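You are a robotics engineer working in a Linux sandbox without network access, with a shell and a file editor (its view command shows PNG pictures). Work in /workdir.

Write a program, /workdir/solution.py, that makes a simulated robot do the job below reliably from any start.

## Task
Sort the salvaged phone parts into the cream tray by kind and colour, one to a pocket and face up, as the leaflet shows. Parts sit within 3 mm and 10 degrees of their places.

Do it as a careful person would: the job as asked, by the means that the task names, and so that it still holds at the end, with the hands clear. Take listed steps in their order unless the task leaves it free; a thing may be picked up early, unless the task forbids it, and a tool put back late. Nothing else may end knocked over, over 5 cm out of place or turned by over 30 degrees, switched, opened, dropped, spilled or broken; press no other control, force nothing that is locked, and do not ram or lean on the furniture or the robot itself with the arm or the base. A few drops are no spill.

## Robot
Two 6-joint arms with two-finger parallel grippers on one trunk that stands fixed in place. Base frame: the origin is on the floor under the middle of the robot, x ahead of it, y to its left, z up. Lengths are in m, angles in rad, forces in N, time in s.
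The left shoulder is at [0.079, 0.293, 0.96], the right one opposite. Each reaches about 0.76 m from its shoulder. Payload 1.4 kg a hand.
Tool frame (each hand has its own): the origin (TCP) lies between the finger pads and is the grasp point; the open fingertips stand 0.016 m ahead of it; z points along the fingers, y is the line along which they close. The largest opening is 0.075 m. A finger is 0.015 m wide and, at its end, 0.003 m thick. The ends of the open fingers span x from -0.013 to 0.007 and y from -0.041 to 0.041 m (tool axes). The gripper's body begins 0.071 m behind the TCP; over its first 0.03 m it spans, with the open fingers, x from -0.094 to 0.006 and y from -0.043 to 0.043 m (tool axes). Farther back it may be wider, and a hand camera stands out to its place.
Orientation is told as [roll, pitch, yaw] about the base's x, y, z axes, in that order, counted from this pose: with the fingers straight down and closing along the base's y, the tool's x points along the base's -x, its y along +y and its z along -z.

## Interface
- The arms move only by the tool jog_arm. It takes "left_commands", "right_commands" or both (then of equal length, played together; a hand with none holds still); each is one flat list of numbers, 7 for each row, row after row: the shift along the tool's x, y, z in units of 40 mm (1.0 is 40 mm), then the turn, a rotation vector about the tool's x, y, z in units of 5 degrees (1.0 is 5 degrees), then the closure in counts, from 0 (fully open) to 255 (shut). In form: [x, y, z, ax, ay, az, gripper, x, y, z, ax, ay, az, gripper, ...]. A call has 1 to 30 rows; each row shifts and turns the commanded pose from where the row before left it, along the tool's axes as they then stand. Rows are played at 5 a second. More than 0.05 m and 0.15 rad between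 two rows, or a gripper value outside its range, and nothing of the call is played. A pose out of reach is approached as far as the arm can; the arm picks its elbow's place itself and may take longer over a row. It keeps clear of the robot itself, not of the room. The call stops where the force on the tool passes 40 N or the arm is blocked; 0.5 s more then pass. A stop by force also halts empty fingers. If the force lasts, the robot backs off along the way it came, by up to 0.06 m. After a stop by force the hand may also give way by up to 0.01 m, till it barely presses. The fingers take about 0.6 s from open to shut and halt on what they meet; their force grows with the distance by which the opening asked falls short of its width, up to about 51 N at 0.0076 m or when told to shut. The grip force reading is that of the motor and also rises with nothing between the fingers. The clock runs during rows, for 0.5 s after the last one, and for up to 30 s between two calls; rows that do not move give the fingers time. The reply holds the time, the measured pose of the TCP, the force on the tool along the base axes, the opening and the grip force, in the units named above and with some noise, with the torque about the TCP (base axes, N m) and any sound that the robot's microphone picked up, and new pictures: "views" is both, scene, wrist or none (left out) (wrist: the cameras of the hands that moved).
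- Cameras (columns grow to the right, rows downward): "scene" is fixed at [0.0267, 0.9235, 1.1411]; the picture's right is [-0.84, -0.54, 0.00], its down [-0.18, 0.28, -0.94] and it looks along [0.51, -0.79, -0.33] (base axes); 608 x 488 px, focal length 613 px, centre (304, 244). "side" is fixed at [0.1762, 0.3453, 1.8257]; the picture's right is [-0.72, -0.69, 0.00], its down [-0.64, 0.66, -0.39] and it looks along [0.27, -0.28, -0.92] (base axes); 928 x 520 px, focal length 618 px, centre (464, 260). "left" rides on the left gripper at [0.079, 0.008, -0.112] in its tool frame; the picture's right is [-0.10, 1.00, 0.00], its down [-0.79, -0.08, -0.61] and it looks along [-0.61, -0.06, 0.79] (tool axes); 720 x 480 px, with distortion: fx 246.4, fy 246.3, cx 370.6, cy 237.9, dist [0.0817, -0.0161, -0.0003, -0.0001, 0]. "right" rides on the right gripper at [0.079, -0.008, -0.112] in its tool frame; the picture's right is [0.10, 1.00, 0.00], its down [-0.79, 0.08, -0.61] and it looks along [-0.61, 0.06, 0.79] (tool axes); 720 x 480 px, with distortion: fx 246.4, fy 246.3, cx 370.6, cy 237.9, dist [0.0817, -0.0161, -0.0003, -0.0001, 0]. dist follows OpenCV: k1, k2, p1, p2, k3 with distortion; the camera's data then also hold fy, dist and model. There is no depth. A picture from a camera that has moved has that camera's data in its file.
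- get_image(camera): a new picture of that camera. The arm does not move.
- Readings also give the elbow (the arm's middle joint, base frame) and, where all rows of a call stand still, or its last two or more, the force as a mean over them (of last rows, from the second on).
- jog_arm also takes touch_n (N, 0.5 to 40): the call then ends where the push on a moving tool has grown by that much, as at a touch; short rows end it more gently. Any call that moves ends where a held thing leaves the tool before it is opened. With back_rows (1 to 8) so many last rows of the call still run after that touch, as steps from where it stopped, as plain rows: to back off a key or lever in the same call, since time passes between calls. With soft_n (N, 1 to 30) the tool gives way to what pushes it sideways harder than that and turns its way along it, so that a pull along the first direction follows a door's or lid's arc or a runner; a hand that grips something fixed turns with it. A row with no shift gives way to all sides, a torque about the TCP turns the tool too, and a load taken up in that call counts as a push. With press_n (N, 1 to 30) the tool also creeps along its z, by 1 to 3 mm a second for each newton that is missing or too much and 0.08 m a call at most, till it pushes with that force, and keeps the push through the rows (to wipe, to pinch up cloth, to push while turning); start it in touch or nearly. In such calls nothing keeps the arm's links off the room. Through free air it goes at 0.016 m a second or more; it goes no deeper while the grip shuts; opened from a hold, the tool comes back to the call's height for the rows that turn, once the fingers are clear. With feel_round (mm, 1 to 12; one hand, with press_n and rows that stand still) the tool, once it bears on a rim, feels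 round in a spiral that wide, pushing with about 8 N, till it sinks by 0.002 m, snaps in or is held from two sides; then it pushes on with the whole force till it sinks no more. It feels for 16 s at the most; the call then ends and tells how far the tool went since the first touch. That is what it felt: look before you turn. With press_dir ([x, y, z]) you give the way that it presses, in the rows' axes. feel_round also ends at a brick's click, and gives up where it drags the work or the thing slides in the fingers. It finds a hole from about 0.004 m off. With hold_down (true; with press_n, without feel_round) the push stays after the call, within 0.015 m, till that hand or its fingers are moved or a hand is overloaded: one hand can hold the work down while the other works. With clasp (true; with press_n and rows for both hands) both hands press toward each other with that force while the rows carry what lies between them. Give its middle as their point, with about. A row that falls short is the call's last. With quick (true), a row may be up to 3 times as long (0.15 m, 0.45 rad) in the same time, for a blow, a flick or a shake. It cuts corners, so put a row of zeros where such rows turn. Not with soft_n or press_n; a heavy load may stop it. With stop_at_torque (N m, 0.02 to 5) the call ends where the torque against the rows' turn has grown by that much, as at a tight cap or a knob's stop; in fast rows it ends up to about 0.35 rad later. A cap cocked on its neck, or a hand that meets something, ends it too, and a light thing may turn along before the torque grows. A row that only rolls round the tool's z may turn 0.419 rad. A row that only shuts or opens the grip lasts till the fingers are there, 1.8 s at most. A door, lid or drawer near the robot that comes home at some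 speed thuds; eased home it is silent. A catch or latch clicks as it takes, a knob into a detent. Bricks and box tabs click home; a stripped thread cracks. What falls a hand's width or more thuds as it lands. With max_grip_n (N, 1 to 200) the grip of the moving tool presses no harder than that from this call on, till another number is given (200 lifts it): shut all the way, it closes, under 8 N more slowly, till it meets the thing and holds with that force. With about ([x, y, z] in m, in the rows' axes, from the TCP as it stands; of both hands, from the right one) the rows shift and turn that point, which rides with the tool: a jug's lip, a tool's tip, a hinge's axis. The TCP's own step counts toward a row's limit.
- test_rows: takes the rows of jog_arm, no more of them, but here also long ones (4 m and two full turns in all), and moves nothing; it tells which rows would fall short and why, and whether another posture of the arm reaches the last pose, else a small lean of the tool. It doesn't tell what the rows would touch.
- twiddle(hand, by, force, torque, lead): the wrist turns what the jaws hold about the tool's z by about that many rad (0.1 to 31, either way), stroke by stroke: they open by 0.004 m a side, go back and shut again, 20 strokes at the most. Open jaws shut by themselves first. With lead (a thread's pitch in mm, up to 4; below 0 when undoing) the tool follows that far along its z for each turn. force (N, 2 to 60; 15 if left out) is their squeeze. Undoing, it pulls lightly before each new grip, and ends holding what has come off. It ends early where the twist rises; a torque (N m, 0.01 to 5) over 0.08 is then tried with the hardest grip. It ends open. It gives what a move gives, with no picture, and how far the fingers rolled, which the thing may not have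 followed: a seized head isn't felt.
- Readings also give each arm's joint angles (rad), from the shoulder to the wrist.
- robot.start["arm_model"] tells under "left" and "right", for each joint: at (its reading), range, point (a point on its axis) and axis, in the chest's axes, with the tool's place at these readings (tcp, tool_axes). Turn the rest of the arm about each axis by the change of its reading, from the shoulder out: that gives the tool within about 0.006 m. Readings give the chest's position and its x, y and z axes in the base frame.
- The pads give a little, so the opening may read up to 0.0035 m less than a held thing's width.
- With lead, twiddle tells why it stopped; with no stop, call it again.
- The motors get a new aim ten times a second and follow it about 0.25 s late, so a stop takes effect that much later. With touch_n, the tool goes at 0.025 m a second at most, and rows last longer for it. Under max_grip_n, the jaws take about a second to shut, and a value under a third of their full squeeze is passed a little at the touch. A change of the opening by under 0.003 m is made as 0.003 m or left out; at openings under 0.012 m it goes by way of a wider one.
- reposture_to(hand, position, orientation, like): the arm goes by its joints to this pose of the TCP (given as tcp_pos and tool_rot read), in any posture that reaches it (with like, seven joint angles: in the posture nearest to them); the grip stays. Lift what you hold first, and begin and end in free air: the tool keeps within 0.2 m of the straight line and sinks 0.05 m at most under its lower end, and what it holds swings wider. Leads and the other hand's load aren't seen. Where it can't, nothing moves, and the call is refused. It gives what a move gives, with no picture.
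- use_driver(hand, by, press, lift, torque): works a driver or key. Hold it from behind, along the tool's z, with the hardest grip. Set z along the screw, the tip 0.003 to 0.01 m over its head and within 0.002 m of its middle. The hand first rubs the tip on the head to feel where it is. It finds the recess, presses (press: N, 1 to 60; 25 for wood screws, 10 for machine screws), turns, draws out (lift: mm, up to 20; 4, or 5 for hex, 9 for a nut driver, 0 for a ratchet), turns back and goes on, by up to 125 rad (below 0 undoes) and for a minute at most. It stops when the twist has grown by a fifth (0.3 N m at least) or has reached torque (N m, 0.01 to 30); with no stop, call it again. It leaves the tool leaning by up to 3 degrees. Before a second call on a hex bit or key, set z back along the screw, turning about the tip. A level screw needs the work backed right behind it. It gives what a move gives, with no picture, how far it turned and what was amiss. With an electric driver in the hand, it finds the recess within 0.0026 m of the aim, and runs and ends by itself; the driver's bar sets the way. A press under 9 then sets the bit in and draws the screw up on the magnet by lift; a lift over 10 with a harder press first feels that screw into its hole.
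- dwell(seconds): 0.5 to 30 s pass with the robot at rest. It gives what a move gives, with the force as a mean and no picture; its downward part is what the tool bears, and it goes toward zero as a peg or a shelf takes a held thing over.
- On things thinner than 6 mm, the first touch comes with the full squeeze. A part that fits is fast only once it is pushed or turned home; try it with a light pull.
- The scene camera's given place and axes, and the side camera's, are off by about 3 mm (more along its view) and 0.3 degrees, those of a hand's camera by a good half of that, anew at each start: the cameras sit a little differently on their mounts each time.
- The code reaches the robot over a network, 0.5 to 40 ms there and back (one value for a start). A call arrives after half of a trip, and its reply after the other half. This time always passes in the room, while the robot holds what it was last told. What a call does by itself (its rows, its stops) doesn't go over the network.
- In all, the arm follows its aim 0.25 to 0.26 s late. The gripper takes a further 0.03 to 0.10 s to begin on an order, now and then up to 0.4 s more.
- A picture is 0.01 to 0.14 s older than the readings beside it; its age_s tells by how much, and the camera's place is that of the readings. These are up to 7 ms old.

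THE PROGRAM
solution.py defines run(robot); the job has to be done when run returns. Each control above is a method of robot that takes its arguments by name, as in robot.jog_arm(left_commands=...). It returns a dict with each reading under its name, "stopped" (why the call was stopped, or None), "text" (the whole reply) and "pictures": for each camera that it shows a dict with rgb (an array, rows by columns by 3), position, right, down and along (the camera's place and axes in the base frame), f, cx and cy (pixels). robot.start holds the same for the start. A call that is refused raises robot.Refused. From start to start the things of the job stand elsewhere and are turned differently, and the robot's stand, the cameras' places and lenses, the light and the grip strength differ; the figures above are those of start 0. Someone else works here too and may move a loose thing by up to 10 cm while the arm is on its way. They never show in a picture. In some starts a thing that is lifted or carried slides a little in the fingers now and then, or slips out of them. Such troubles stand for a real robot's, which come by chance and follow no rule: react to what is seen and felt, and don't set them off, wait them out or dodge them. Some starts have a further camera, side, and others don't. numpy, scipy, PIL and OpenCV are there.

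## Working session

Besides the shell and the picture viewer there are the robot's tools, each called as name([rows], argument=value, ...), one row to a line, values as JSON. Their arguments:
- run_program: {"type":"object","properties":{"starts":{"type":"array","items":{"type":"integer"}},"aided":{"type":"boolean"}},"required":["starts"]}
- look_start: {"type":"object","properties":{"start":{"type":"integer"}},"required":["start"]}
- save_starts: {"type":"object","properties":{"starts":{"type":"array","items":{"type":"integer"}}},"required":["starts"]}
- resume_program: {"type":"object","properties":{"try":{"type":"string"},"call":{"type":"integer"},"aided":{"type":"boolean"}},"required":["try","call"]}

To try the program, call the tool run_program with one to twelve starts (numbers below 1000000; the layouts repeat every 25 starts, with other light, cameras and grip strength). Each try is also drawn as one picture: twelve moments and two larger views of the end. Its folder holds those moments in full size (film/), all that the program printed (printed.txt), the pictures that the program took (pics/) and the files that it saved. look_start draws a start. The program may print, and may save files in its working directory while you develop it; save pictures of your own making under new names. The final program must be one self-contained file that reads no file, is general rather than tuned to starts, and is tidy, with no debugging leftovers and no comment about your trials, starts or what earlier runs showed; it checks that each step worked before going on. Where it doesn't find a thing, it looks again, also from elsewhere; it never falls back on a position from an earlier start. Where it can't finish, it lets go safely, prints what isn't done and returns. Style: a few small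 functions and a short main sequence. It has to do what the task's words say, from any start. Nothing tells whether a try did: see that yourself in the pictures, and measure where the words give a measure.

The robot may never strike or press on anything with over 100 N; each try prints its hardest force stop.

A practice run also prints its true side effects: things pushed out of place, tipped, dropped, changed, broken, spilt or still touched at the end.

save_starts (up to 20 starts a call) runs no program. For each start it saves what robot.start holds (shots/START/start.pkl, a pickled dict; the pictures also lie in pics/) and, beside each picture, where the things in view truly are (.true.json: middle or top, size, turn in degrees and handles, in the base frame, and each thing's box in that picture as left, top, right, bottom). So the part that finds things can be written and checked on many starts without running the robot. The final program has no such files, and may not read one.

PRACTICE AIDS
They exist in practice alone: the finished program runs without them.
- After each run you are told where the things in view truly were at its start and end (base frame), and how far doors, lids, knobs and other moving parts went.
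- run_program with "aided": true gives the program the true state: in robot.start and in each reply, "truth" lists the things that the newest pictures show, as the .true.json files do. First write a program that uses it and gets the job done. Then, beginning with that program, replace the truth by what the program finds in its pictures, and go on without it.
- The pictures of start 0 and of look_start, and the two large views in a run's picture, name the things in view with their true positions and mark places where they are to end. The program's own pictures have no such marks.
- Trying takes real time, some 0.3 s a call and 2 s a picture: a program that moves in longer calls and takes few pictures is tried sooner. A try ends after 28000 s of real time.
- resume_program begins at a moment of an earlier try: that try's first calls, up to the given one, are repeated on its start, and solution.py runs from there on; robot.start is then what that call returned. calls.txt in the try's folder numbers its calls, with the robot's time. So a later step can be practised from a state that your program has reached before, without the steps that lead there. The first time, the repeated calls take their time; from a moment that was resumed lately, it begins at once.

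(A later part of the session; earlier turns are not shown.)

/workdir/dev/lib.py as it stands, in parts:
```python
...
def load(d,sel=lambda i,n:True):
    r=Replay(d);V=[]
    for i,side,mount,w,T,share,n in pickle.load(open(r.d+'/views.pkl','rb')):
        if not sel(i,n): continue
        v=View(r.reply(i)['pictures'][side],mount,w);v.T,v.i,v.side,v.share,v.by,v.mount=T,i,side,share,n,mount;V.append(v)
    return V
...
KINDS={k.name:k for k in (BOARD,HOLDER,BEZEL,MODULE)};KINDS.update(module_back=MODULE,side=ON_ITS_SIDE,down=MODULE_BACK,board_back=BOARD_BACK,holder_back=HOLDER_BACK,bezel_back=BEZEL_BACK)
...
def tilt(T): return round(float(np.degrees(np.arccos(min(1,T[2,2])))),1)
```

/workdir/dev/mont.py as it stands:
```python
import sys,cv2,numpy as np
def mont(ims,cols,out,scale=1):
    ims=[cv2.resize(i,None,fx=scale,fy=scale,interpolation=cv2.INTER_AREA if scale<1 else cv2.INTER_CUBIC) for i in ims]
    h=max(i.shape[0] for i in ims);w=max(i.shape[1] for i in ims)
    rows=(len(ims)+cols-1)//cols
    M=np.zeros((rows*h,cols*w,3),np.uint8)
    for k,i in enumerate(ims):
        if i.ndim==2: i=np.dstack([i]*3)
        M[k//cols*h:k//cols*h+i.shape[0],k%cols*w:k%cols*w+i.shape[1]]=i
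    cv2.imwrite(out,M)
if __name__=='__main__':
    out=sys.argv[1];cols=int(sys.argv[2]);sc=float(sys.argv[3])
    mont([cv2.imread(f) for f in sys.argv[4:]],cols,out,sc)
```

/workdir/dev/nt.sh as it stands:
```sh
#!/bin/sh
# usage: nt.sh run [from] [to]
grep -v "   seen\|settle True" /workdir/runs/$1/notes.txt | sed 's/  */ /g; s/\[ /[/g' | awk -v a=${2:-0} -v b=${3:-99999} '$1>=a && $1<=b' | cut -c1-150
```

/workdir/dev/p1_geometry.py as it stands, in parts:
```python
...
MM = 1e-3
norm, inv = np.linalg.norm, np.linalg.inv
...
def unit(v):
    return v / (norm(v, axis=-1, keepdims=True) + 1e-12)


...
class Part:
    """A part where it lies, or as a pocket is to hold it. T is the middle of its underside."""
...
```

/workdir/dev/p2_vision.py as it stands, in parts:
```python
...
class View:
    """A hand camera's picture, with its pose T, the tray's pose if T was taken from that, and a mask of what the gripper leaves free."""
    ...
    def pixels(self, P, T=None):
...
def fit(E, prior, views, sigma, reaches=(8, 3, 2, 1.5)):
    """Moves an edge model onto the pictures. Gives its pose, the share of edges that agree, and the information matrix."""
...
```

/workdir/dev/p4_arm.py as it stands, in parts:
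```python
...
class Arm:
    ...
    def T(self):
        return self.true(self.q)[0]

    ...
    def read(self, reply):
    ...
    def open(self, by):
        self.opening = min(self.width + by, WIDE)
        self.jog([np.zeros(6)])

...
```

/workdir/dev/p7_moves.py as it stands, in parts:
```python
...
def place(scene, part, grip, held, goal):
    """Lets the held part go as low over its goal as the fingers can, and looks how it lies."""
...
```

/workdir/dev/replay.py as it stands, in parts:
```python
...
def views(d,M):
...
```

```bash
cd /workdir/dev; cat lib.py; cat > q20.py <<'E'
import pickle,sys,numpy as np
np.set_printoptions(precision=1,suppress=True,linewidth=200)
start,log=pickle.load(open('../runs/'+sys.argv[1]+'/log.pkl','rb'))
for i in range(int(sys.argv[2]),int(sys.argv[3])):
    n,k,o=log[i]
    s='left' if 'left_commands' in k or k.get('camera')=='left' else 'right'
    if n=='get_image': print(i,n);continue
    print(i,s,len(k[s+'_commands'])//7,np.array(o[s+'_tcp_pos'])*1e3,np.array(o[s+'_tool_rot'])*57.3,'F',o[s+'_wrist_force'],'w',o[s+'_grip_width'],o[s+'_finger_force'],o['t'],o['stopped'])
E
python q20.py 034_start90 668 702
```

```text
import pickle,glob,time,sys,os
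from mont import mont
from replay import Replay
exec(''.join(open(f).read() for f in sorted(glob.glob('/workdir/dev/p[0-9]_*.py'))))
np.set_printoptions(precision=1,suppress=True,linewidth=200)
def load(d,sel=lambda i,n:True):
    r=Replay(d);V=[]
    for i,side,mount,w,T,share,n in pickle.load(open(r.d+'/views.pkl','rb')):
        if not sel(i,n): continue
        v=View(r.reply(i)['pictures'][side],mount,w);v.T,v.i,v.side,v.share,v.by,v.mount=T,i,side,share,n,mount;V.append(v)
    return V
def u8(im): return np.ascontiguousarray(np.clip(im[...,::-1],0,255).astype(np.uint8))
def stitch(V,z=.004,shape=(521,1021)):
    best=None
    for v in V:
        im,ok=v.from_above(np.array([0,0,z]),shape)
        xs,ys=((np.arange(n)-n//2)*MM for n in shape);D=v.T[:3,3]-np.stack(np.broadcast_arrays(xs[:,None],ys,z),-1)
        w=ok*D[...,2]/norm(D,axis=2)**3
        if best is None: best,out=w,im*ok[...,None]
        m=w>best;out[m]=im[m];best=np.maximum(best,w)
    return u8(out[::-1,::-1])
def draw(im,v,E,T,c=(0,255,0),s=1):
    P=E[:,:3].copy();facing=((apply(inv(T),v.T[:3,3])-P)*np.cross(E[:,3:6],[0,0,1])).sum(1)>0;P[:,2]-=facing*E[:,6]
    for p in v.pixels(apply(T,P)): cv2.circle(im,tuple(((p+.5)*s-.5).round().astype(int)),0 if s<3 else 1,c,-1)
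def crop(v,p,half=45,s=4,models=()):
    im=u8(cv2.resize(v.lens['rgb'],None,fx=s,fy=s,interpolation=cv2.INTER_CUBIC))
    for E,T,c in models: draw(im,v,E,T,c,s)
    c=v.pixels(np.asarray(p));return cv2.getRectSubPix(im,(2*half*s,)*2,(float(round(c[0]*s)),float(round(c[1]*s))))
KINDS={k.name:k for k in (BOARD,HOLDER,BEZEL,MODULE)};KINDS.update(module_back=MODULE,side=ON_ITS_SIDE,down=MODULE_BACK,board_back=BOARD_BACK,holder_back=HOLDER_BACK,bezel_back=BEZEL_BACK)
def kn(k): return next(n for n in KINDS if KINDS[n] is k)
def scene_at(d,i):
    sc=pickle.load(open(glob.glob('/workdir/runs/'+d)[0]+'/scenes.pkl','rb'))
    _,mats,tray,parts=[s for s in sc if s[0]<=i][-1];S=Scene();S.mats=mats;S.move_tray(tray);S.parts=[Part(KINDS[k],c,T,t) for k,c,T,t in parts];return S
def tilt(T): return round(float(np.degrees(np.arccos(min(1,T[2,2])))),1)
668 get_image
669 left 17 [410.3 209.  773.9] [ -0.1 -19.8  -8.2] F [5.2, -2.3, -3.0] w 0.0184 0.0 1154.5 None
670 get_image
671 left 4 [405.8 210.9 760.4] [  0.2 -19.1  -0.3] F [0.2, 0.7, 2.6] w 0.0184 0.2 1156.1 None
672 left 2 [406.6 210.1 750.8] [  0.1 -19.1  -0.2] F [1.7, 0.6, 0.3] w 0.0184 0.1 1157.0 None
673 left 3 [410.  209.7 754.2] [  0.  -19.8  -0.4] F [-0.1, 0.0, -2.5] w 0.0184 0.0 1158.2 None
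674 get_image
675 left 4 [412.8 207.6 760.2] [  0.  -20.5 -12.4] F [-0.4, -1.3, -1.7] w 0.0184 0.0 1160.0 None
676 left 4 [410.1 209.2 744.9] [  0.6 -19.4 -12.5] F [-0.1, 0.3, 0.9] w 0.0184 0.0 1161.4 None
677 left 3 [412.7 207.4 750.3] [  0.6 -20.4 -12.9] F [2.3, -0.7, -1.3] w 0.0184 0.0 1162.5 None
678 left 3 [409.5 208.6 744.6] [  0.7 -19.4 -13. ] F [-1.5, 0.8, 1.7] w 0.0184 0.1 1163.6 None
679 left 3 [410.8 208.5 747.7] [  0.9 -19.8 -13.4] F [1.2, 0.4, -2.7] w 0.0184 0.1 1164.7 None
680 left 3 [410.6 208.9 743.5] [  0.1 -19.6 -12.6] F [-2.8, 0.8, 4.2] w 0.0184 0.0 1165.8 None
681 left 1 [410.8 208.4 743.7] [ -0.3 -19.7 -12.4] F [2.2, -0.6, 2.9] w 0.0135 13.8 1166.7 None
682 left 5 [404.8 209.9 766. ] [ -0.3 -17.9 -12.2] F [-0.8, 1.2, -4.1] w 0.0135 13.4 1168.3 None
683 left 4 [413.1 207.1 773.7] [  0.5 -20.7   0.6] F [2.1, 0.2, -3.2] w 0.0135 12.8 1169.6 None
684 get_image
685 left 3 [401.8 211.  795. ] [  0.1 -20.3   0.7] F [3.1, -0.8, -1.3] w 0.0135 13.4 1173.1 None
686 get_image
687 left 6 [397.7 212.3 752.2] [  1.  -17.9   0.4] F [-2.3, 0.4, 1.7] w 0.0135 13.4 1175.1 None
688 left 2 [398.8 212.  752.4] [  1.  -18.3   0.1] F [-1.2, -0.8, 1.8] w 0.0135 13.9 1176.0 None
689 left 2 [400.7 211.7 752.8] [  1.  -18.6   0. ] F [0.1, -0.3, 0.3] w 0.0135 13.5 1176.9 None
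690 get_image
691 left 2 [400.7 211.9 745.8] [  1.1 -18.4   0. ] F [-3.1, 1.3, 1.8] w 0.0135 13.3 1180.0 None
692 left 2 [401.  212.  746.3] [  1.  -18.4   0.2] F [-0.8, 0.5, -2.7] w 0.0135 13.5 1181.0 None
693 get_image
694 left 2 [402.9 211.7 746.9] [  0.9 -18.8   0.2] F [-1.1, -0.1, -1.0] w 0.0135 13.8 1182.0 None
695 left 2 [402.7 210.9 744. ] [  0.8 -18.7   0.8] F [-3.5, 1.2, 1.8] w 0.0135 13.2 1182.9 None
696 left 3 [403.4 210.8 744.8] [  0.7 -18.8   0.8] F [0.9, -0.2, -3.5] w 0.0135 13.6 1184.0 None
697 get_image
698 left 1 [403.4 210.8 744.8] [  0.7 -18.8   0.8] F [1.0, -0.7, -2.5] w 0.0205 0.1 1185.1 None
699 left 4 [406.8 210.1 772. ] [  0.5 -19.7   0.9] F [-0.4, 0.2, -3.2] w 0.0205 0.1 1186.4 None
700 get_image
701 left 13 [408.6 221.3 799. ] [0.6 1.7 0.8] F [-4.5, 0.0, 0.9] w 0.0751 0.2 1192.3 None
```

View /workdir/dev/m1.png

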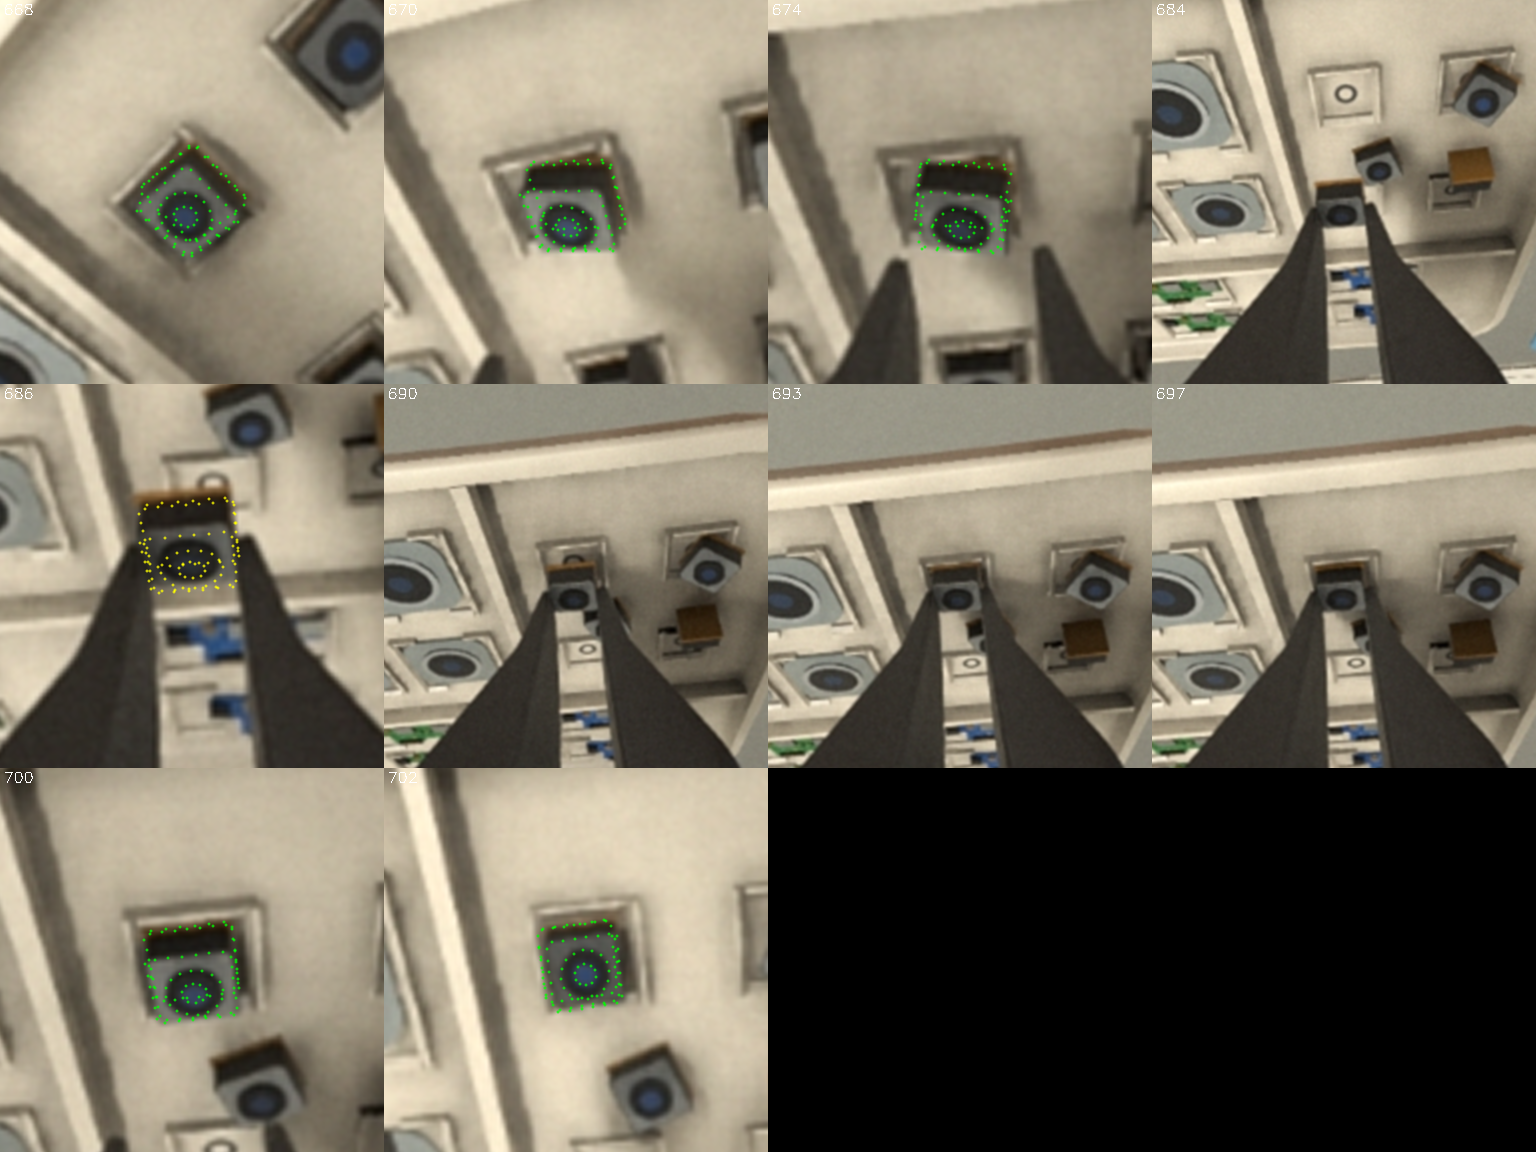

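```bash
cd /workdir/dev; ls ../runs | tail -60 | tr '\n' ' '; cat replay.py; cat > q21.py <<'E'
from lib import *
# dataset of placements: in-hand view, guess, landing
out=[]
for d in sorted(os.listdir('../runs')):
    if d[:3]<'022' or not os.path.exists('../runs/'+d+'/locs.pkl'): continue
    try: locs,hands=pickle.load(open('../runs/'+d+'/locs.pkl','rb'))
    except Exception as e: print(d,e);continue
    notes=open('../runs/'+d+'/notes.txt').read().split('\n')
    Vs={v[0]:v for v in pickle.load(open('../runs/'+d+'/views.pkl','rb'))}
    V={v.i:v for v in load(d,lambda i,n:i in [h[0] for h in hands])}
    n=0
    for i,k,c,guess in hands:
        j=next((j for j,l in enumerate(notes) if 'in hand' in l and l.endswith('view %d'%i)),None)
        if j is None: continue
        rest=notes[j+1:j+40];end=next((m for m,l in enumerate(rest) if 'LIES' in l or 'FAILED' in l or 'PLAN' in l),None)
        if end is None or 'LIES' not in rest[end]: continue
        l=next(l for l in locs if l[0]>i)
        v=V[i];uv=v.pixels(np.zeros(3),v.mount)
        out.append(dict(run=d,i=i,kind=k,colour=c,guess=guess,view=v,note=notes[j],pred=l[3],land=l[5],share=l[6],H=Vs[l[0]][4]@inv(Vs[l[0]][2]),lies=rest[end]))
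        v.img=None;n+=1
    print(d,n,flush=True)
pickle.dump([{**o,'view':(o['view'].lens,o['view'].mount,np.packbits(o['view'].free))} for o in out],open('/tmp/place.pkl','wb'))
E
python q21.py
```

```text
007_start2 008_start2 009_start2 010_start2 011_start2 012_start25 012_start26 013_start26 014_start26 015_start29 015_start35 015_start39 015_start43 015_start45 015_start47 016_start26 017_start26 018_start26 019_start26 020_start26 021_start26 022_start35 022_start43 023_start43 024_start43 025_start12 026_start60 026_start62 027_start50 027_start54 027_start64 027_start68 028_start60 028_start64 029_start60 029_start64 030_start76 030_start79 030_start85 030_start89 030_start95 030_start97 031_start75 031_start77 031_start78 031_start80 031_start81 031_start82 031_start83 031_start84 032_start75 032_start82 033_start75 033_start83 034_start86 034_start88 034_start90 034_start91 034_start92 034_start94 import pickle,glob,cv2,numpy as np
class Replay:
    class Refused(Exception): pass
    def __init__(s,d):
        s.d=d=glob.glob(f'/workdir/runs/{d}')[-1] if not d.startswith('/') else d
        s.start,s.log=pickle.load(open(d+'/log.pkl','rb'));s.i=0;s.files={};n=0
        F=sorted(glob.glob(d+'/pics/*.png'),key=lambda f:int(f.split('/')[-1].split('_')[0]));F=[f for f in F if '/000_' not in f]
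        for i,(name,k,o) in enumerate(s.log):
            for c in o['pictures']: s.files[i,c]=F[n] if n<len(F) else None;n+=1
    def reply(s,i):
        name,k,o=s.log[i];return {**o,'pictures':{c:{**p,'rgb':np.ascontiguousarray(cv2.imread(s.files[i,c])[...,::-1])} for c,p in o['pictures'].items()}}
    def __getattr__(s,name):
        def call(**k):
            if s.i>=len(s.log) or s.log[s.i][0]!=name: raise RuntimeError(f'replay diverged at {s.i}')
            s.i+=1;return s.reply(s.i-1)
        return call
def views(d,M):
    r=Replay(d);A={h:M.Arm(r,h) for h in('left','right')};V=[]
    for i,(name,k,o) in enumerate(r.log):
        if name=='get_image': r.i=i;V.append(A[k['camera']].look());V[-1].i=i
        elif name=='jog_arm':
            for h in A:
                if h+'_commands' in k: A[h].read(o)
    return r,A,V
022_start35 21
022_start43 26
023_start43 0
024_start43 0
025_start12 0
026_start60 29
026_start62 29
027_start50 31
027_start54 29
027_start64 30
027_start68 27
028_start60 0
028_start64 1
029_start60 9
029_start64 9
030_start76 31
030_start79 29
030_start85 31
030_start89 29
030_start95 32
030_start97 31
031_start75 28
031_start77 29
031_start78 30
031_start80 30
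031_start81 30
031_start82 29
031_start83 30
031_start84 29
032_start75 0
032_start82 0
033_start75 7
033_start83 8
034_start86 29
034_start88 31
034_start90 32
034_start91 23
034_start92 30
034_start94 0
```

```bash
cd /workdir/dev; cat > q22.py <<'E'
from lib import *
D=pickle.load(open('/tmp/place.pkl','rb'));out=[]
for o in D:
    if o['kind'] not in ('board','holder','bezel','module'): continue
    lens,mount,free=o['view'];v=View(lens);v.free=np.unpackbits(free).reshape(480,720);v.T=mount
    p=Part(KINDS[o['kind']],o['colour'],None);F={}
    for spread in (1,2,4):
        sigma = np.array([0.001, 0.0005 / spread, 0.001, 0.015, 0.04, 0.015]) * spread
        F[spread]=fit(p.edges,o['guess'],[v],sigma,(5*spread,5,3,2,1.5))
    a=o['note'].replace('[',' ').replace(']',' ').split();used=np.array(list(map(float,a[3:6])));s1=float(a[9])
    if 'wide' in a:
        w=a.index('wide');s4=float(a[w+4])
        if s4>max(.5,s1+.12): used=np.array([float(a[w+1]),used[1],float(a[w+2])])
    truth=o['guess'][:3,3]+used*MM+o['H'][:3,:3].T@((o['land']-o['pred'])[:3,3]*[1,1,0])
    out.append({**{k:o[k] for k in o if k!='view'},'F':F,'truth':truth})
pickle.dump(out,open('/tmp/place2.pkl','wb'))
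E
python q22.py; cat > q23.py <<'E'
from lib import *
D=pickle.load(open('/tmp/place2.pkl','rb'))
def err(o,T): e=o['H'][:3,:3]@(o['truth']-T[:3,3]);h=unit(o['H'][:3,0]*[1,1,0]);return -e@h*1e3
for kind in ('board','holder','bezel','module'):
  for tray in (True,False):
    S=[o for o in D if o['kind']==kind and (not o['lies'].endswith('False'))==tray]
    if not S: continue
    row=[]
    for name,f in [('guess',lambda o:o['guess']),('1',lambda o:o['F'][1][0]),('2',lambda o:o['F'][2][0]),('4',lambda o:o['F'][4][0])]+[('m%.2f'%m,lambda o,m=m:o['F'][4 if o['F'][4][1]>max(.5,o['F'][1][1]+m) else 1][0]) for m in (.04,.08,.12)]:
        e=np.array([err(o,f(o)) for o in S]);row.append('%s %.2f±%.2f (%d)'%(name,np.median(e),np.sqrt(np.mean(np.minimum(e**2,16))),(abs(e)>1.8).sum()))
    print(kind,tray,len(S),' | '.join(row))
for o in D:
    e=[err(o,T) for T in (o['guess'],o['F'][1][0],o['F'][2][0],o['F'][4][0])]
    if abs(e[1])>1.8: print(o['run'],o['i'],o['kind'],'lean',round(np.degrees(np.arcsin(norm(o['H'][:2,2])))),np.array(e),[round(float(o['F'][s][1]),2) for s in (1,2,4)],o['lies'].split(']')[-1],tilt(o['land']))
E
python q23.py
```

```text
board True 167 guess -0.34±1.27 (23) | 1 0.03±0.90 (8) | 2 0.13±0.80 (6) | 4 0.22±0.87 (6) | m0.04 0.02±0.82 (6) | m0.08 0.03±0.85 (7) | m0.12 0.03±0.90 (8)
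board False 122 guess 1.11±2.13 (50) | 1 0.85±1.84 (38) | 2 0.85±1.71 (35) | 4 0.87±1.64 (34) | m0.04 0.90±1.72 (37) | m0.08 0.90±1.79 (37) | m0.12 0.90±1.82 (38)
holder True 162 guess -0.40±1.20 (21) | 1 -0.22±0.80 (3) | 2 -0.23±0.88 (4) | 4 -0.04±1.15 (20) | m0.04 -0.18±0.94 (8) | m0.08 -0.19±0.86 (4) | m0.12 -0.20±0.84 (4)
holder False 88 guess 0.50±1.54 (22) | 1 0.37±1.30 (18) | 2 0.51±1.27 (15) | 4 0.48±1.45 (19) | m0.04 0.51±1.30 (18) | m0.08 0.43±1.31 (18) | m0.12 0.43±1.31 (18)
bezel True 113 guess -0.19±1.36 (15) | 1 -0.36±1.24 (10) | 2 -0.35±1.29 (13) | 4 -0.30±1.43 (23) | m0.04 -0.30±1.24 (12) | m0.08 -0.30±1.12 (8) | m0.12 -0.35±1.18 (9)
bezel False 1 guess -1.19±1.19 (0) | 1 0.06±0.06 (0) | 2 0.41±0.41 (0) | 4 0.60±0.60 (0) | m0.04 0.60±0.60 (0) | m0.08 0.06±0.06 (0) | m0.12 0.06±0.06 (0)
module True 125 guess 0.07±1.63 (27) | 1 0.26±1.41 (15) | 2 0.27±1.37 (16) | 4 0.69±1.68 (33) | m0.04 0.27±1.45 (17) | m0.08 0.23±1.39 (15) | m0.12 0.26±1.38 (14)
module False 29 guess 0.44±2.39 (16) | 1 1.10±2.39 (15) | 2 1.20±2.30 (16) | 4 0.94±2.18 (15) | m0.04 1.07±2.29 (15) | m0.08 1.07±2.36 (14) | m0.12 1.07±2.39 (15)
022_start35 59 board lean 32 [4.4 3.8 3.3 3.1] [0.72, 0.72, 0.73]  False 0.4
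022_start35 404 holder lean 32 [1.9 2.  2.5 2.9] [0.7, 0.71, 0.72]  False 0.8
022_start35 478 holder lean 33 [0.7 1.9 1.6 1.4] [0.73, 0.73, 0.72]  False 1.1
022_start43 972 holder lean 31 [-3.  -3.4 -2.8 -2. ] [0.68, 0.68, 0.68]  NOT SEATED 12.2
022_start43 1101 bezel lean 22 [-2.2 -2.9 -2.9 -2.7] [0.6, 0.63, 0.64]  NOT SEATED 5.6
022_start43 1229 module lean 32 [5.4 5.2 5.1 4.5] [0.47, 0.48, 0.51]  NOT SEATED 15.2
022_start43 1631 board lean 43 [2.1 2.9 3.4 3.8] [0.66, 0.67, 0.68]  NOT SEATED 1.0
026_start60 545 holder lean 36 [-1.6 -2.3 -2.2 -2.4] [0.76, 0.77, 0.77]  False 1.2
026_start60 712 module lean 44 [3.9 4.2 4.2 4.2] [0.54, 0.54, 0.54]  False 0.5
026_start62 62 board lean 32 [5.8 5.2 3.7 2.9] [0.74, 0.77, 0.79]  False 1.6
026_start62 121 board lean 16 [2.7 4.5 3.4 2.8] [0.77, 0.81, 0.81]  False 0.1
026_start62 157 board lean 8 [0.7 2.2 2.2 2.2] [0.73, 0.74, 0.73]  False 0.5
026_start62 333 holder lean 15 [3.  2.2 1.5 0.9] [0.77, 0.81, 0.82]  False 0.8
026_start62 435 holder lean 15 [3.7 1.8 1.3 1. ] [0.81, 0.81, 0.82]  False 0.8
026_start62 705 module lean 36 [1.9 2.3 2.1 1.6] [0.51, 0.52, 0.53]  seated 0.6
027_start50 115 board lean 26 [2.7 2.2 1.9 2.1] [0.63, 0.65, 0.66]  False 0.0
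027_start50 153 board lean 32 [3.4 3.3 3.1 3. ] [0.57, 0.59, 0.59]  False 1.4
027_start50 190 board lean 44 [1.6 2.2 1.6 1.5] [0.64, 0.65, 0.64]  False 0.3
027_start50 291 board lean 35 [-5.1 -4.  -1.6 -0.9] [0.65, 0.72, 0.73]  NOT SEATED 8.6
027_start50 539 bezel lean 39 [6.9 6.7 7.4 8.2] [0.65, 0.67, 0.7]  NOT SEATED 5.5
027_start50 579 bezel lean 32 [-5.  -4.2 -2.9 -1.5] [0.44, 0.52, 0.54]  NOT SEATED 6.5
027_start54 96 board lean 15 [3.8 2.7 2.7 2.7] [0.77, 0.77, 0.77]  False 0.3
027_start54 135 board lean 16 [2.4 2.4 2.4 2.5] [0.82, 0.82, 0.82]  False 0.3
027_start54 262 holder lean 15 [2.2 2.  1.9 1.4] [0.87, 0.87, 0.88]  False 1.2
027_start54 322 holder lean 15 [1.  2.3 2.1 2. ] [0.85, 0.85, 0.85]  False 1.2
027_start54 549 module lean 8 [2.4 2.6 2.6 2.5] [0.65, 0.68, 0.65]  NOT SEATED 14.6
027_start54 674 module lean 50 [2.  2.3 2.4 2.5] [0.54, 0.57, 0.51]  False 0.6
027_start64 93 board lean 15 [3.8 2.6 2.3 2.3] [0.83, 0.83, 0.84]  False 0.2
027_start64 136 board lean 22 [6.5 5.4 4.7 4.2] [0.77, 0.79, 0.8]  False 1.6
027_start64 158 board lean 31 [1.1 3.1 3.6 3.7] [0.73, 0.73, 0.73]  NOT SEATED 8.3
027_start64 204 board lean 32 [4.  3.2 2.9 2.9] [0.7, 0.7, 0.7]  False 2.1
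027_start64 283 board lean 37 [2.  2.  1.2 0.7] [0.72, 0.72, 0.72]  NOT SEATED 3.4
027_start64 403 holder lean 15 [1.4 2.1 1.5 1. ] [0.87, 0.88, 0.89]  False 1.1
027_start64 601 holder lean 31 [-1.1 -1.9 -1.1 -0.2] [0.64, 0.66, 0.66]  seated 0.4
027_start64 676 holder lean 33 [5.7 4.1 3.4 2.9] [0.77, 0.78, 0.79]  False 1.2
027_start64 872 bezel lean 17 [-8.3 -8.6 -3.7 -1.2] [0.2, 0.43, 0.58]  seated 0.7
027_start68 310 holder lean 21 [2.7 2.7 2.7 2.7] [0.86, 0.86, 0.86]  False 1.0
028_start64 60 module lean 7 [1.7 2.6 2.2 1.7] [0.5, 0.6, 0.62]  False 0.4
029_start64 263 module lean 27 [0.4 1.9 1.9 1.9] [0.85, 0.86, 0.86]  False 0.4
030_start76 104 board lean 36 [7.3 5.8 3.9 2.7] [0.71, 0.75, 0.76]  False 0.1
030_start76 628 module lean 24 [4.8 4.3 4.5 5.2] [0.55, 0.57, 0.58]  NOT SEATED 14.7
030_start76 719 module lean 35 [4.6 4.3 3.6 2.2] [0.55, 0.56, 0.57]  NOT SEATED 14.8
030_start79 133 board lean 16 [2.8 2.4 2.6 2.8] [0.67, 0.68, 0.69]  False 0.6
030_start79 629 module lean 49 [6.1 6.6 6.8 7.5] [0.49, 0.58, 0.58]  False 0.6
030_start85 155 board lean 32 [2.1 1.9 2.1 2.2] [0.64, 0.65, 0.65]  False 0.9
030_start89 134 board lean 22 [-1.8 -2.4 -2.4 -2.3] [0.72, 0.72, 0.73]  False 0.4
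030_start89 555 bezel lean 14 [ 0.1 -2.  -2.1 -2.3] [0.54, 0.54, 0.54]  NOT SEATED 7.4
030_start89 625 module lean 8 [-3.8 -3.3 -0.1 -1. ] [0.19, 0.53, 0.54]  seated 0.4
030_start95 137 board lean 31 [-3.7 -3.1 -2.  -1.5] [0.55, 0.59, 0.59]  False 0.9
030_start95 278 module lean 35 [3.6 3.2 3.2 3.1] [0.49, 0.56, 0.56]  False 0.4
030_start95 598 module lean 26 [-2.2 -2.7 -2.  -0.7] [0.57, 0.59, 0.58]  False 0.4
030_start97 149 board lean 33 [3.6 2.2 2.1 1.9] [0.57, 0.58, 0.58]  False 0.4
030_start97 378 holder lean 22 [3.3 2.  1.4 0.5] [0.73, 0.75, 0.77]  False 0.7
030_start97 473 module lean 32 [-4.  -4.3 -4.  -3.5] [0.53, 0.53, 0.52]  False 0.1
030_start97 499 holder lean 32 [2.1 2.2 2.4 2.6] [0.78, 0.79, 0.79]  False 0.4
030_start97 627 module lean 41 [4.3 3.8 3.3 2.3] [0.62, 0.61, 0.63]  NOT SEATED 14.2
031_start75 147 board lean 32 [2.3 2.9 2.4 1.2] [0.52, 0.52, 0.53]  False 1.8
031_start75 340 holder lean 21 [-1.2 -1.9 -2.  -2.6] [0.79, 0.81, 0.8]  False 0.9
031_start75 475 bezel lean 39 [-4.8 -5.8 -4.9 -6.7] [0.34, 0.38, 0.46]  NOT SEATED 6.6
031_start77 61 board lean 26 [3.2 2.  2.3 2.3] [0.75, 0.76, 0.76]  False 0.6
031_start77 223 board lean 22 [-2.7 -1.9 -1.9 -1.2] [0.73, 0.69, 0.74]  seated 0.2
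031_start77 586 module lean 34 [4.8 4.9 4.5 2. ] [0.44, 0.45, 0.47]  NOT SEATED 15.8
031_start78 102 board lean 26 [2.6 2.1 1.8 1.5] [0.75, 0.75, 0.76]  False 0.3
031_start78 668 module lean 36 [-4.2 -4.2 -3.9 -3.5] [0.52, 0.53, 0.54]  NOT SEATED 13.8
031_start78 709 module lean 22 [1.8 2.8 2.6 2.2] [0.65, 0.66, 0.67]  False 0.4
031_start78 775 module lean 9 [3.7 3.8 4.  6. ] [0.5, 0.53, 0.58]  NOT SEATED 43.9
031_start78 794 module lean 26 [2.5 2.4 2.3 2.1] [0.62, 0.61, 0.62]  False 0.3
031_start80 175 board lean 22 [2.8 2.9 3.5 3.9] [0.71, 0.73, 0.74]  False 0.3
031_start80 379 holder lean 16 [-3.2 -4.  -4.4 -4.9] [0.79, 0.8, 0.81]  NOT SEATED 9.9
031_start80 583 bezel lean 15 [ 0.5 -1.9 -2.2 -2.4] [0.58, 0.52, 0.65]  seated 0.7
031_start80 669 module lean 32 [4.1 3.4 2.7 0.6] [0.5, 0.53, 0.55]  NOT SEATED 14.1
031_start81 101 board lean 31 [4.1 4.  4.4 4.5] [0.63, 0.64, 0.65]  False 0.3
031_start81 141 board lean 37 [5.6 4.7 3.8 2.6] [0.67, 0.7, 0.71]  False 0.6
031_start81 240 board lean 32 [ 4.1  3.3  1.  -0.2] [0.61, 0.66, 0.67]  NOT SEATED 8.1
031_start81 359 holder lean 16 [3.8 2.2 1.9 1.9] [0.74, 0.78, 0.79]  False 0.8
031_start81 604 module lean 42 [1.8 2.1 2.  0.3] [0.54, 0.55, 0.53]  False 0.2
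031_start81 661 module lean 27 [3.2 3.1 2.8 2. ] [0.55, 0.55, 0.57]  False 0.5
031_start82 97 board lean 21 [3.2 2.9 2.3 1.7] [0.8, 0.8, 0.81]  False 0.3
031_start82 138 board lean 32 [-6.  -5.8  1.2  1.9] [0.12, 0.66, 0.67]  False 0.3
031_start82 643 module lean 43 [6.8 6.6 5.9 3.6] [0.52, 0.53, 0.57]  False 0.7
031_start83 60 board lean 20 [-6.1 -5.6 -5.7 -5.7] [0.64, 0.63, 0.65]  False 0.3
031_start83 653 module lean 8 [-4.9 -2.9 -2.9 -2.6] [0.51, 0.53, 0.53]  False 0.1
031_start84 611 module lean 33 [-7.7 -7.5 -7.4 -4.1] [0.42, 0.47, 0.55]  NOT SEATED 13.9
034_start86 63 board lean 27 [4.5 2.  1.3 0.9] [0.73, 0.74, 0.76]  False 0.3
034_start86 183 board lean 33 [1.9 1.9 2.  2.2] [0.67, 0.67, 0.67]  False 0.2
034_start86 485 module lean 10 [-4.7 -4.4 -3.6 -2.2] [0.67, 0.72, 0.75]  False 0.4
034_start86 510 bezel lean 17 [4.6 5.3 5.6 5.5] [0.61, 0.61, 0.54]  NOT SEATED 5.3
034_start88 147 board lean 32 [3.6 2.2 2.1 2.1] [0.66, 0.67, 0.66]  False 0.5
034_start88 185 board lean 22 [3.5 2.  2.1 2.1] [0.74, 0.75, 0.75]  False 1.2
034_start88 329 board lean 35 [-5.2 -4.  -2.4 -1.3] [0.62, 0.63, 0.64]  NOT SEATED 6.5
034_start88 690 module lean 38 [3.9 4.5 4.4 3.2] [0.45, 0.46, 0.46]  NOT SEATED 15.1
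034_start90 186 board lean 32 [2.5 3.1 2.8 2.4] [0.57, 0.56, 0.56]  False 0.1
034_start90 475 bezel lean 37 [-4.9 -3.7 -2.2 -0.1] [0.57, 0.63, 0.67]  NOT SEATED 6.3
034_start90 511 bezel lean 22 [-3.  -3.4 -2.3 -0.8] [0.61, 0.67, 0.71]  NOT SEATED 6.4
034_start90 635 module lean 39 [1.7 2.  2.  2.6] [0.55, 0.55, 0.56]  NOT SEATED 14.2
034_start90 756 board lean 32 [2.5 2.2 1.4 1. ] [0.73, 0.8, 0.81]  NOT SEATED 0.5
034_start90 793 module lean 17 [2.3 2.3 2.4 2.9] [0.6, 0.6, 0.6]  seated 0.3
034_start91 59 board lean 15 [3.6 3.3 2.8 2.5] [0.81, 0.82, 0.82]  False 0.2
034_start91 76 board lean 8 [2.4 3.2 3.2 3.1] [0.75, 0.76, 0.77]  False 0.9
034_start91 114 board lean 15 [4.4 3.7 1.9 1.2] [0.73, 0.8, 0.81]  False 0.3
034_start91 194 board lean 16 [3.1 3.1 3.1 3.1] [0.79, 0.8, 0.8]  False 0.6
034_start91 338 holder lean 15 [0.2 2.1 2.  1.9] [0.87, 0.87, 0.87]  False 1.1
034_start91 419 holder lean 22 [2.4 2.4 3.1 3.7] [0.76, 0.77, 0.77]  False 1.0
034_start92 60 board lean 21 [3.1 2.8 2.9 2.9] [0.76, 0.76, 0.76]  False 0.9
034_start92 127 board lean 28 [4.  2.6 2.5 2.8] [0.78, 0.8, 0.8]  False 0.3
034_start92 359 holder lean 8 [2.4 2.6 2.6 2.6] [0.77, 0.79, 0.79]  False 0.6
034_start92 480 holder lean 22 [1.7 2.  1.8 1.8] [0.82, 0.82, 0.82]  False 1.4
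```

```bash
cd /workdir/dev; cat > q24.py <<'E'
from lib import *
D=pickle.load(open('/tmp/place2.pkl','rb'))
for kind in ('board','holder','bezel','module'):
    S=[o for o in D if o['kind']==kind and not o['lies'].endswith('False') and o['run']>'026']
    L=np.array([np.degrees(np.arcsin(norm(o['H'][:2,2]))) for o in S]);bad=np.array(['NOT' in o['lies'] for o in S])
    print(kind,[(a,b,int(bad[(L>=a)&(L<b)].sum()),int(((L>=a)&(L<b)).sum())) for a,b in ((0,12),(12,19),(19,25),(25,29.5),(29.5,34),(34,38),(38,60))])
    for o in S:
        if 'NOT' in o['lies']:
            e=o['H'][:3,:3]@(o['truth']-o['F'][1][0][:3,3]);h=unit(o['H'][:3,0]*[1,1,0])
            print('   ',o['run'],o['i'],round(np.degrees(np.arcsin(norm(o['H'][:2,2])))),'along %.1f side %.1f'%(-e@h*1e3,np.cross(e,h)[2]*1e3),o['lies'].split('LIES')[1])
E
python q24.py
```

```text
board [(0, 12, 0, 4), (12, 19, 0, 16), (19, 25, 0, 25), (25, 29.5, 0, 31), (29.5, 34, 3, 47), (34, 38, 3, 25), (38, 60, 0, 9)]
    027_start50 291 35 along -4.0 side 0.2  black board [ -4.7   0.2   2.8   0.4 150.3 -10. ] NOT SEATED
    027_start64 158 31 along 3.1 side 0.3  green board [   2.5   -0.1    1.8    9.1 -143.8   83.4] NOT SEATED
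    027_start64 283 37 along 2.0 side -0.2  black board [  2.6  -0.8   0.9  -2.8 -58.7   3.1] NOT SEATED
    031_start81 240 32 along 3.3 side -0.2  black board [   3.2   -0.5    2.    -2.4 -141.4  -18.7] NOT SEATED
    034_start88 329 35 along -4.0 side 0.8  black board [ -3.8   0.4   2.   -0.9 114.1   2.4] NOT SEATED
    034_start90 756 32 along 2.2 side -0.2  blue board [ 2.2 -0.1 -0.8  7.1  5.  26.2] NOT SEATED
holder [(0, 12, 0, 22), (12, 19, 2, 37), (19, 25, 0, 33), (25, 29.5, 1, 21), (29.5, 34, 0, 30), (34, 38, 1, 9), (38, 60, 0, 1)]
    030_start85 482 35 along 0.9 side -0.2  yellow holder [   3.5   -0.5   -0.    -8.8 -237.2   70.6] NOT SEATED
    030_start85 504 14 along -1.0 side -0.5  yellow holder [ -0.8  -0.2   1.4  -1.7 -11.6  38.6] NOT SEATED
    031_start78 362 26 along -1.7 side -0.2  yellow holder [-1.4 -0.3  1.6 -9.6 -1.1 -0.3] NOT SEATED
    031_start80 379 16 along -4.0 side 0.5  yellow holder [ -3.7   0.2   2.2  10.6 172.1 114.7] NOT SEATED
bezel [(0, 12, 0, 11), (12, 19, 2, 25), (19, 25, 1, 27), (25, 29.5, 0, 15), (29.5, 34, 1, 20), (34, 38, 1, 4), (38, 60, 2, 2)]
    027_start50 539 39 along 6.7 side 0.9  bezel [  6.8   1.1   1.5   4.3 -96.5  53.5] NOT SEATED
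    027_start50 579 32 along -4.2 side -0.1  bezel [ -4.9  -0.4   0.9  -2.2 112.7  34.1] NOT SEATED
    030_start89 555 14 along -2.0 side -0.1  bezel [   -0.3    -2.8     1.2    -4.3  -203.1 -3133.2] NOT SEATED
    031_start75 475 39 along -5.8 side 0.2  bezel [  -5.     0.6    0.6   93.6   85.5 1554.3] NOT SEATED
    034_start86 510 17 along 5.3 side 0.8  bezel [   5.     0.5    1.5  -70.6  -77.  1719.8] NOT SEATED
    034_start90 475 37 along -3.7 side 0.0  bezel [  -3.1   -0.1    0.6   87.7   83.5 1551.2] NOT SEATED
    034_start90 511 22 along -3.4 side 0.1  bezel [  -3.9    0.5    0.9   85.8   88.  1558.4] NOT SEATED
module [(0, 12, 2, 44), (12, 19, 0, 39), (19, 25, 1, 14), (25, 29.5, 0, 6), (29.5, 34, 3, 5), (34, 38, 2, 6), (38, 60, 3, 4)]
    027_start54 549 8 along 2.6 side -0.6  module [   2.9   -0.5    1.7 -195.7 -206.4 1622.8] NOT SEATED
    030_start76 628 24 along 4.3 side 0.3  module [   4.6   -0.2    2.2 -205.1 -199.7 1574.7] NOT SEATED
    030_start76 719 35 along 4.3 side -2.3  module [   4.6   -1.1    1.6 -199.1 -207.5 1593.4] NOT SEATED
    030_start97 627 41 along 3.8 side 0.1  module [   4.1   -0.7    2.2 -197.6 -189.6 1513.6] NOT SEATED
    031_start77 586 34 along 4.9 side 0.6  module [   5.4    0.2    1.5  -11.1 -276.   -50.9] NOT SEATED
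    031_start78 668 36 along -4.2 side 0.2  module [  -3.9    0.4    1.8  163.1  208.3 1476.2] NOT SEATED
    031_start78 775 9 along 3.8 side 0.0  module [   -0.5    -4.2     5.3  -663.2  -531.9 -1511.6] NOT SEATED
    031_start80 669 32 along 3.4 side 0.2  module [   3.8   -0.2    2.2   -2.4 -246.9  -34.2] NOT SEATED
    031_start84 611 33 along -7.5 side -0.0  module [  -3.3    0.4    1.3  188.9  190.9 1553.4] NOT SEATED
    034_start88 690 38 along 4.5 side 0.0  module [  0.2   4.9   1.4 263.1  -1.   15. ] NOT SEATED
    034_start90 635 39 along 2.0 side 0.4  module [  -0.8    2.9    1.6  172.9 -209.4 1476.3] NOT SEATED
```

```bash
cd /workdir/dev; ./nt.sh 034_start90 760 1160 | grep -v "FINAL\|^1... locate\|votes" | cut -c1-125 | head -150
```

```text
760 refind False share 0.42 2.2 s view 759
760 obs 0.42 [1.2 -0.1 -0.1]
764 refind False share 0.41 2.1 s view 763
764 obs 0.41 [2.9 -0.9 -0.8]
764 RELEASE blue board [-0. 0.1 9.1 46.3 -71.4 -8.5] tip z 6.3
767 obs 0.45 [2.2 -1.1 -0.6]
767 locate board blue share 0.72 moved [2.2 -0.2 -0.8 33. ] z -0.8 tilt 0.5 | loc 0.45 [2.2 -1.1 -0.6] view 766
767 LIES blue board [2.2 -0.1 -0.8 7.1 5. 26.2] NOT SEATED
767 PLAN blue board [81. 103.7 -0.8 7.1 5.1 20.1] 0.58 ('left', 22, 0, 0) to [78.9 103.8 -6.1] s 13.4
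769 locate board blue share 0.79 moved [-0.4 -0.3 -0. -4.9] z -0.8 tilt 0.8 | loc 0.46 [2.2 -1.2 -0. ] view 768
771 locate board blue share 0.79 moved [-0.2 -0. 0.2 -3.9] z -0.6 tilt 0.6 | loc 0.53 [2.7 -0.9 -0.3] view 770
774 shut 0.0 tip [75.4 104.1 2.1]
774 FAILED the fingers missed it
775 shut 0.0 tip [75.4 104.1 2.1]
776 EXAMINE [75.4 104.1 0. ]
783 refind False share 0.41 2.3 s view 782
783 there blue board [39.9 103.5 -0. 4.2 6.3 9.4] 0.62 True
783 there blue board [79. 102.7 -0.3 7.2 0.5 15.5] 0.41 True
783 PLAN module [-50.5 106.4 0.3 -1.3 1.3 340.9] 0.76 ('left', 16, 0, 0) to [-25.2 139.6 -6.1] s 1.1
785 locate module black share 0.71 moved [2. 4.2 -0.1 7.5] z 0.2 tilt 0.3 | loc 0.49 [0.2 1.4 1.1] view 784
787 locate module black share 0.66 moved [-0.9 -0.7 0.1 -2.2] z 0.3 tilt 0.6 | loc 0.48 [0.4 0.3 0.1] view 786
791 shut 13.5 tip [-53.5 109.3 2.1]
794 obs 0.49 [0.1 1.1 2.2]
794 in hand [-0. 0. -0.1 0.2 11.8 0. ] 0.6 wide [0.4 -0.7 19. ] 0.6 view 793
796 obs 0.49 [0. 1.2 2.3]
799 obs 0.44 [-1.3 1.6 3. ]
815 settle False 16 [-1.3 0.2 -0.7 10.4 14.3 16.3]
816 obs 0.47 [-0.8 1.4 2.7]
816 RELEASE module [-1. 0.1 2.5 9.5 22.7 17. ] tip z 5.0
819 TRAY MOVED [-7.6 2.8 0. 0. 0. -14.5]
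819 obs 0.48 [-2.1 1.1 3.9]
819 locate module black share 0.69 moved [2.3 0.1 0.1 -20.6] z 0.1 tilt 0.3 | loc 0.48 [-2.1 1.1 3.9] view 818
819 LIES module [1.4 0.2 0.1 1.2 -5.7 -3.7] seated
819 PLAN module [-72.7 142.6 2. 90.1 -256. 1124.3] 0.6 ('left', 16, 0, 0) to [-23.6 100.3 -14.5] s 1.7
821 refind False share 0.39 2.0 s view 820
821 locate module black share 0.53 moved [-3.2 -0.7 -1.8 84.5] z 0.2 tilt 0.1 | loc 0.39 [2.7 -0.2 1.3] view 820
823 refind False share 0.39 2.4 s view 822
823 locate module black share 0.75 moved [-1. -1.4 3.3 -23.6] z 3.5 tilt 15.4 | loc 0.39 [3.8 1.4 0.8] view 822
825 shut 13.5 tip [-79.1 135.6 4.8]
828 obs 0.5 [1.8 0.2 1.6]
828 in hand [0.3 0. 0.2 1.5 -21.9 -0.8] 0.6 wide [0. 0.5 -35.2] 0.59 view 827
831 obs 0.45 [3.4 -0. 1.3]
835 TRAY MOVED [-9.8 2.8 0. 0. 0. 1. ]
835 obs 0.44 [3.7 0.1 0.2]
835 RELEASE module [0.5 -0.1 1.4 4.3 -3.9 11. ] tip z 4.8
838 obs 0.47 [-0.3 -0.3 0.2]
838 locate module black share 0.75 moved [0.6 -0.3 0. -16.5] z 0.0 tilt 0.3 | loc 0.47 [-0.3 -0.3 0.2] view 837
838 LIES module [1.1 -0.3 0. -1.4 -4.7 -5.6] seated
838 PLAN side [-47.7 137.1 0.2 1.8 -2.5 -3079.9] 0.27 ('left', 16, 2, 2) to [-155. -185. 1570.8] s 8.2
840 TRAY MOVED [-8.2 3.7 0. 0. 0. -11.5]
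840 locate side black share 0.4 moved [2.8 4.2 -0. -10.9] z 0.2 tilt 0.3 | loc 0.48 [-3.3 -1.3 2.7] view 839
842 locate side black share 0.34 moved [0.4 0.6 -0.2 -1.5] z -0.0 tilt 0.1 | loc 0.51 [1.4 0.8 2.4] view 841
848 shut 13.2 tip [-43.2 141.2 5.1]
851 refind False share 0.36 3.5 s view 850
851 obs 0.36 [-0.2 2.7 -2.6]
851 in hand [2. 0.4 0.8 1.7 19.9 1.4] 0.51 wide [4.7 -4.6 -7.8] 0.64 view 850
868 settle False 16 [1.4 -1.4 3.3 -0.7 6.6 0.1]
884 settle False 16 [1.7 -2. 3.3 -11.4 4.6 0. ]
900 settle False 16 [1.6 -2.1 3.1 -16.5 1.4 -0.9]
916 settle False 16 [2. -2.4 3.1 -16.6 4.3 -0.2]
932 settle False 16 [2.5 -2.7 3.3 -21.5 2.5 0.6]
932 FAILED the hand did not settle
933 shut 13.2 tip [-152.7 -191.5 -0. ]
937 go failed False [-3.3 5.6 -11.1 24.5 14.9 2.3]
952 go failed False [-3.5 5.1 -9.6 18.8 15.3 4.2]
952 EXAMINE [-156.3 -186.7 -7. ]
960 there side [-160.2 -181.2 -7. 7. -5.6 1579.3] 0.32 False
960 PLAN side [-160.2 -181.2 -7. 7. -5.6 1579.3] 0.32 ('right', 50, 0, 0) to [-75.2 139.9 -11.5] s 0.8
963 locate side None share 0.42 moved [0.8 0.4 0.3 -83.7] z -6.8 tilt 0.5 | loc 0.47 [-1.3 3.6 0.2] view 962
976 shut 13.8 tip [-159.5 -181.4 -4.6]
982 EXAMINE [-155.2 -184.2 -7. ]
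988 there module [-160.9 -173.5 -7.3 1. -2.4 538.5] 0.67 False
988 PLAN module [-160.9 -173.5 -7.3 1. -2.4 538.5] 0.67 ('left', 16, 3, 0) to [-75.2 139.9 -11.5] s 1.0
993 TRAY MOVED [-10.8 3. 0. 0. 0. 3.6]
993 locate module black share 0.78 moved [0.6 -1.8 0.5 2.4] z -6.8 tilt 0.1 | loc 0.49 [0. 3. -5.3] view 992
997 TRAY MOVED [-11.5 3.1 0. 0. 0. 4.2]
997 locate module black share 0.66 moved [-0.5 0.3 0.1 7.3] z -6.9 tilt 0.1 | loc 0.51 [0.5 -0. -5.4] view 996
1005 shut 13.2 tip [-163.7 -170.7 -5.5]
1008 obs 0.53 [-4. -1.4 0.7]
1008 in hand [0.2 0.2 0.3 1.8 -4. -0.7] 0.6 wide [-0.1 0.9 -2.8] 0.6 view 1007
1013 obs 0.51 [-2.8 -0.1 1.1]
1029 settle False 16 [-1.3 1.1 -0.9 -42.6 9.5 26.6]
1030 obs 0.47 [-3. -0.1 0.9]
1045 obs 0.47 [-3.2 -0.1 1.1]
1061 settle False 16 [-1.2 1.3 -0.8 -82.9 -2.5 -0.7]
1062 obs 0.47 [-2.9 -0.1 0.8]
1078 settle False 16 [-1. 1.4 -0.5 -84.9 -12.4 -7.6]
1079 obs 0.48 [-3.4 -0.3 0.6]
1095 settle False 16 [2.1 0.7 1.1 -75.5 -32.7 -2.9]
1096 obs 0.53 [-3.7 -0.5 0.4]
1096 FAILED the hand did not settle
1097 shut 13.2 tip [-83.9 138.6 6.7]
1103 EXAMINE [-153.6 -181.1 -7. ]
1110 there module [-153.5 -184.3 -7.2 0.9 -1.9 537.5] 0.67 False
1110 PLAN module [-153.5 -184.3 -7.2 0.9 -1.9 537.5] 0.67 ('left', 22, 3, 3) to [-80.6 138.3 4.2] s 3.0
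1114 TRAY MOVED [-10.3 3.2 0. 0. 0. 3.9]
1120 shut 13.2 tip [-152.7 -181.4 -4.1]
1123 obs 0.55 [-3. -0.5 0.9]
1123 in hand [0. 0.2 -0. 1.1 -24.5 -0.2] 0.58 wide [-0.5 0.4 -63.3] 0.59 view 1122
1126 obs 0.5 [-2.6 -0.5 0.5]
1132 obs 0.42 [-1.6 0.4 0.6]
1132 RELEASE module [1. 0.5 4.2 -35.6 -8.2 16.2] tip z 5.8
1135 obs 0.5 [-1.9 0.5 -0.5]
1135 LIES module [-0. 0.7 0.1 -1.2 -0.1 -29.8] seated
1135 CHECK
1139 TRAY MOVED [-6.8 2.1 0. 0. 0. -5.1]
1148 EXAMINE [41.5 102.2 0. ]
1156 refind False share 0.4 2.5 s view 1155
1156 there blue board [80.7 100.9 -0.3 7.2 0.5 16.5] 0.41 True
1156 there blue board [40.5 103.7 0.9 3.5 1.1 -31.9] 0.51 True
1156 base [('left', array([-488. , -110.7, -722.8]), np.float64(0.4684447900994334)), ('right', array([-485.3, -109.4, -722.3
1157 END 1542 s
```

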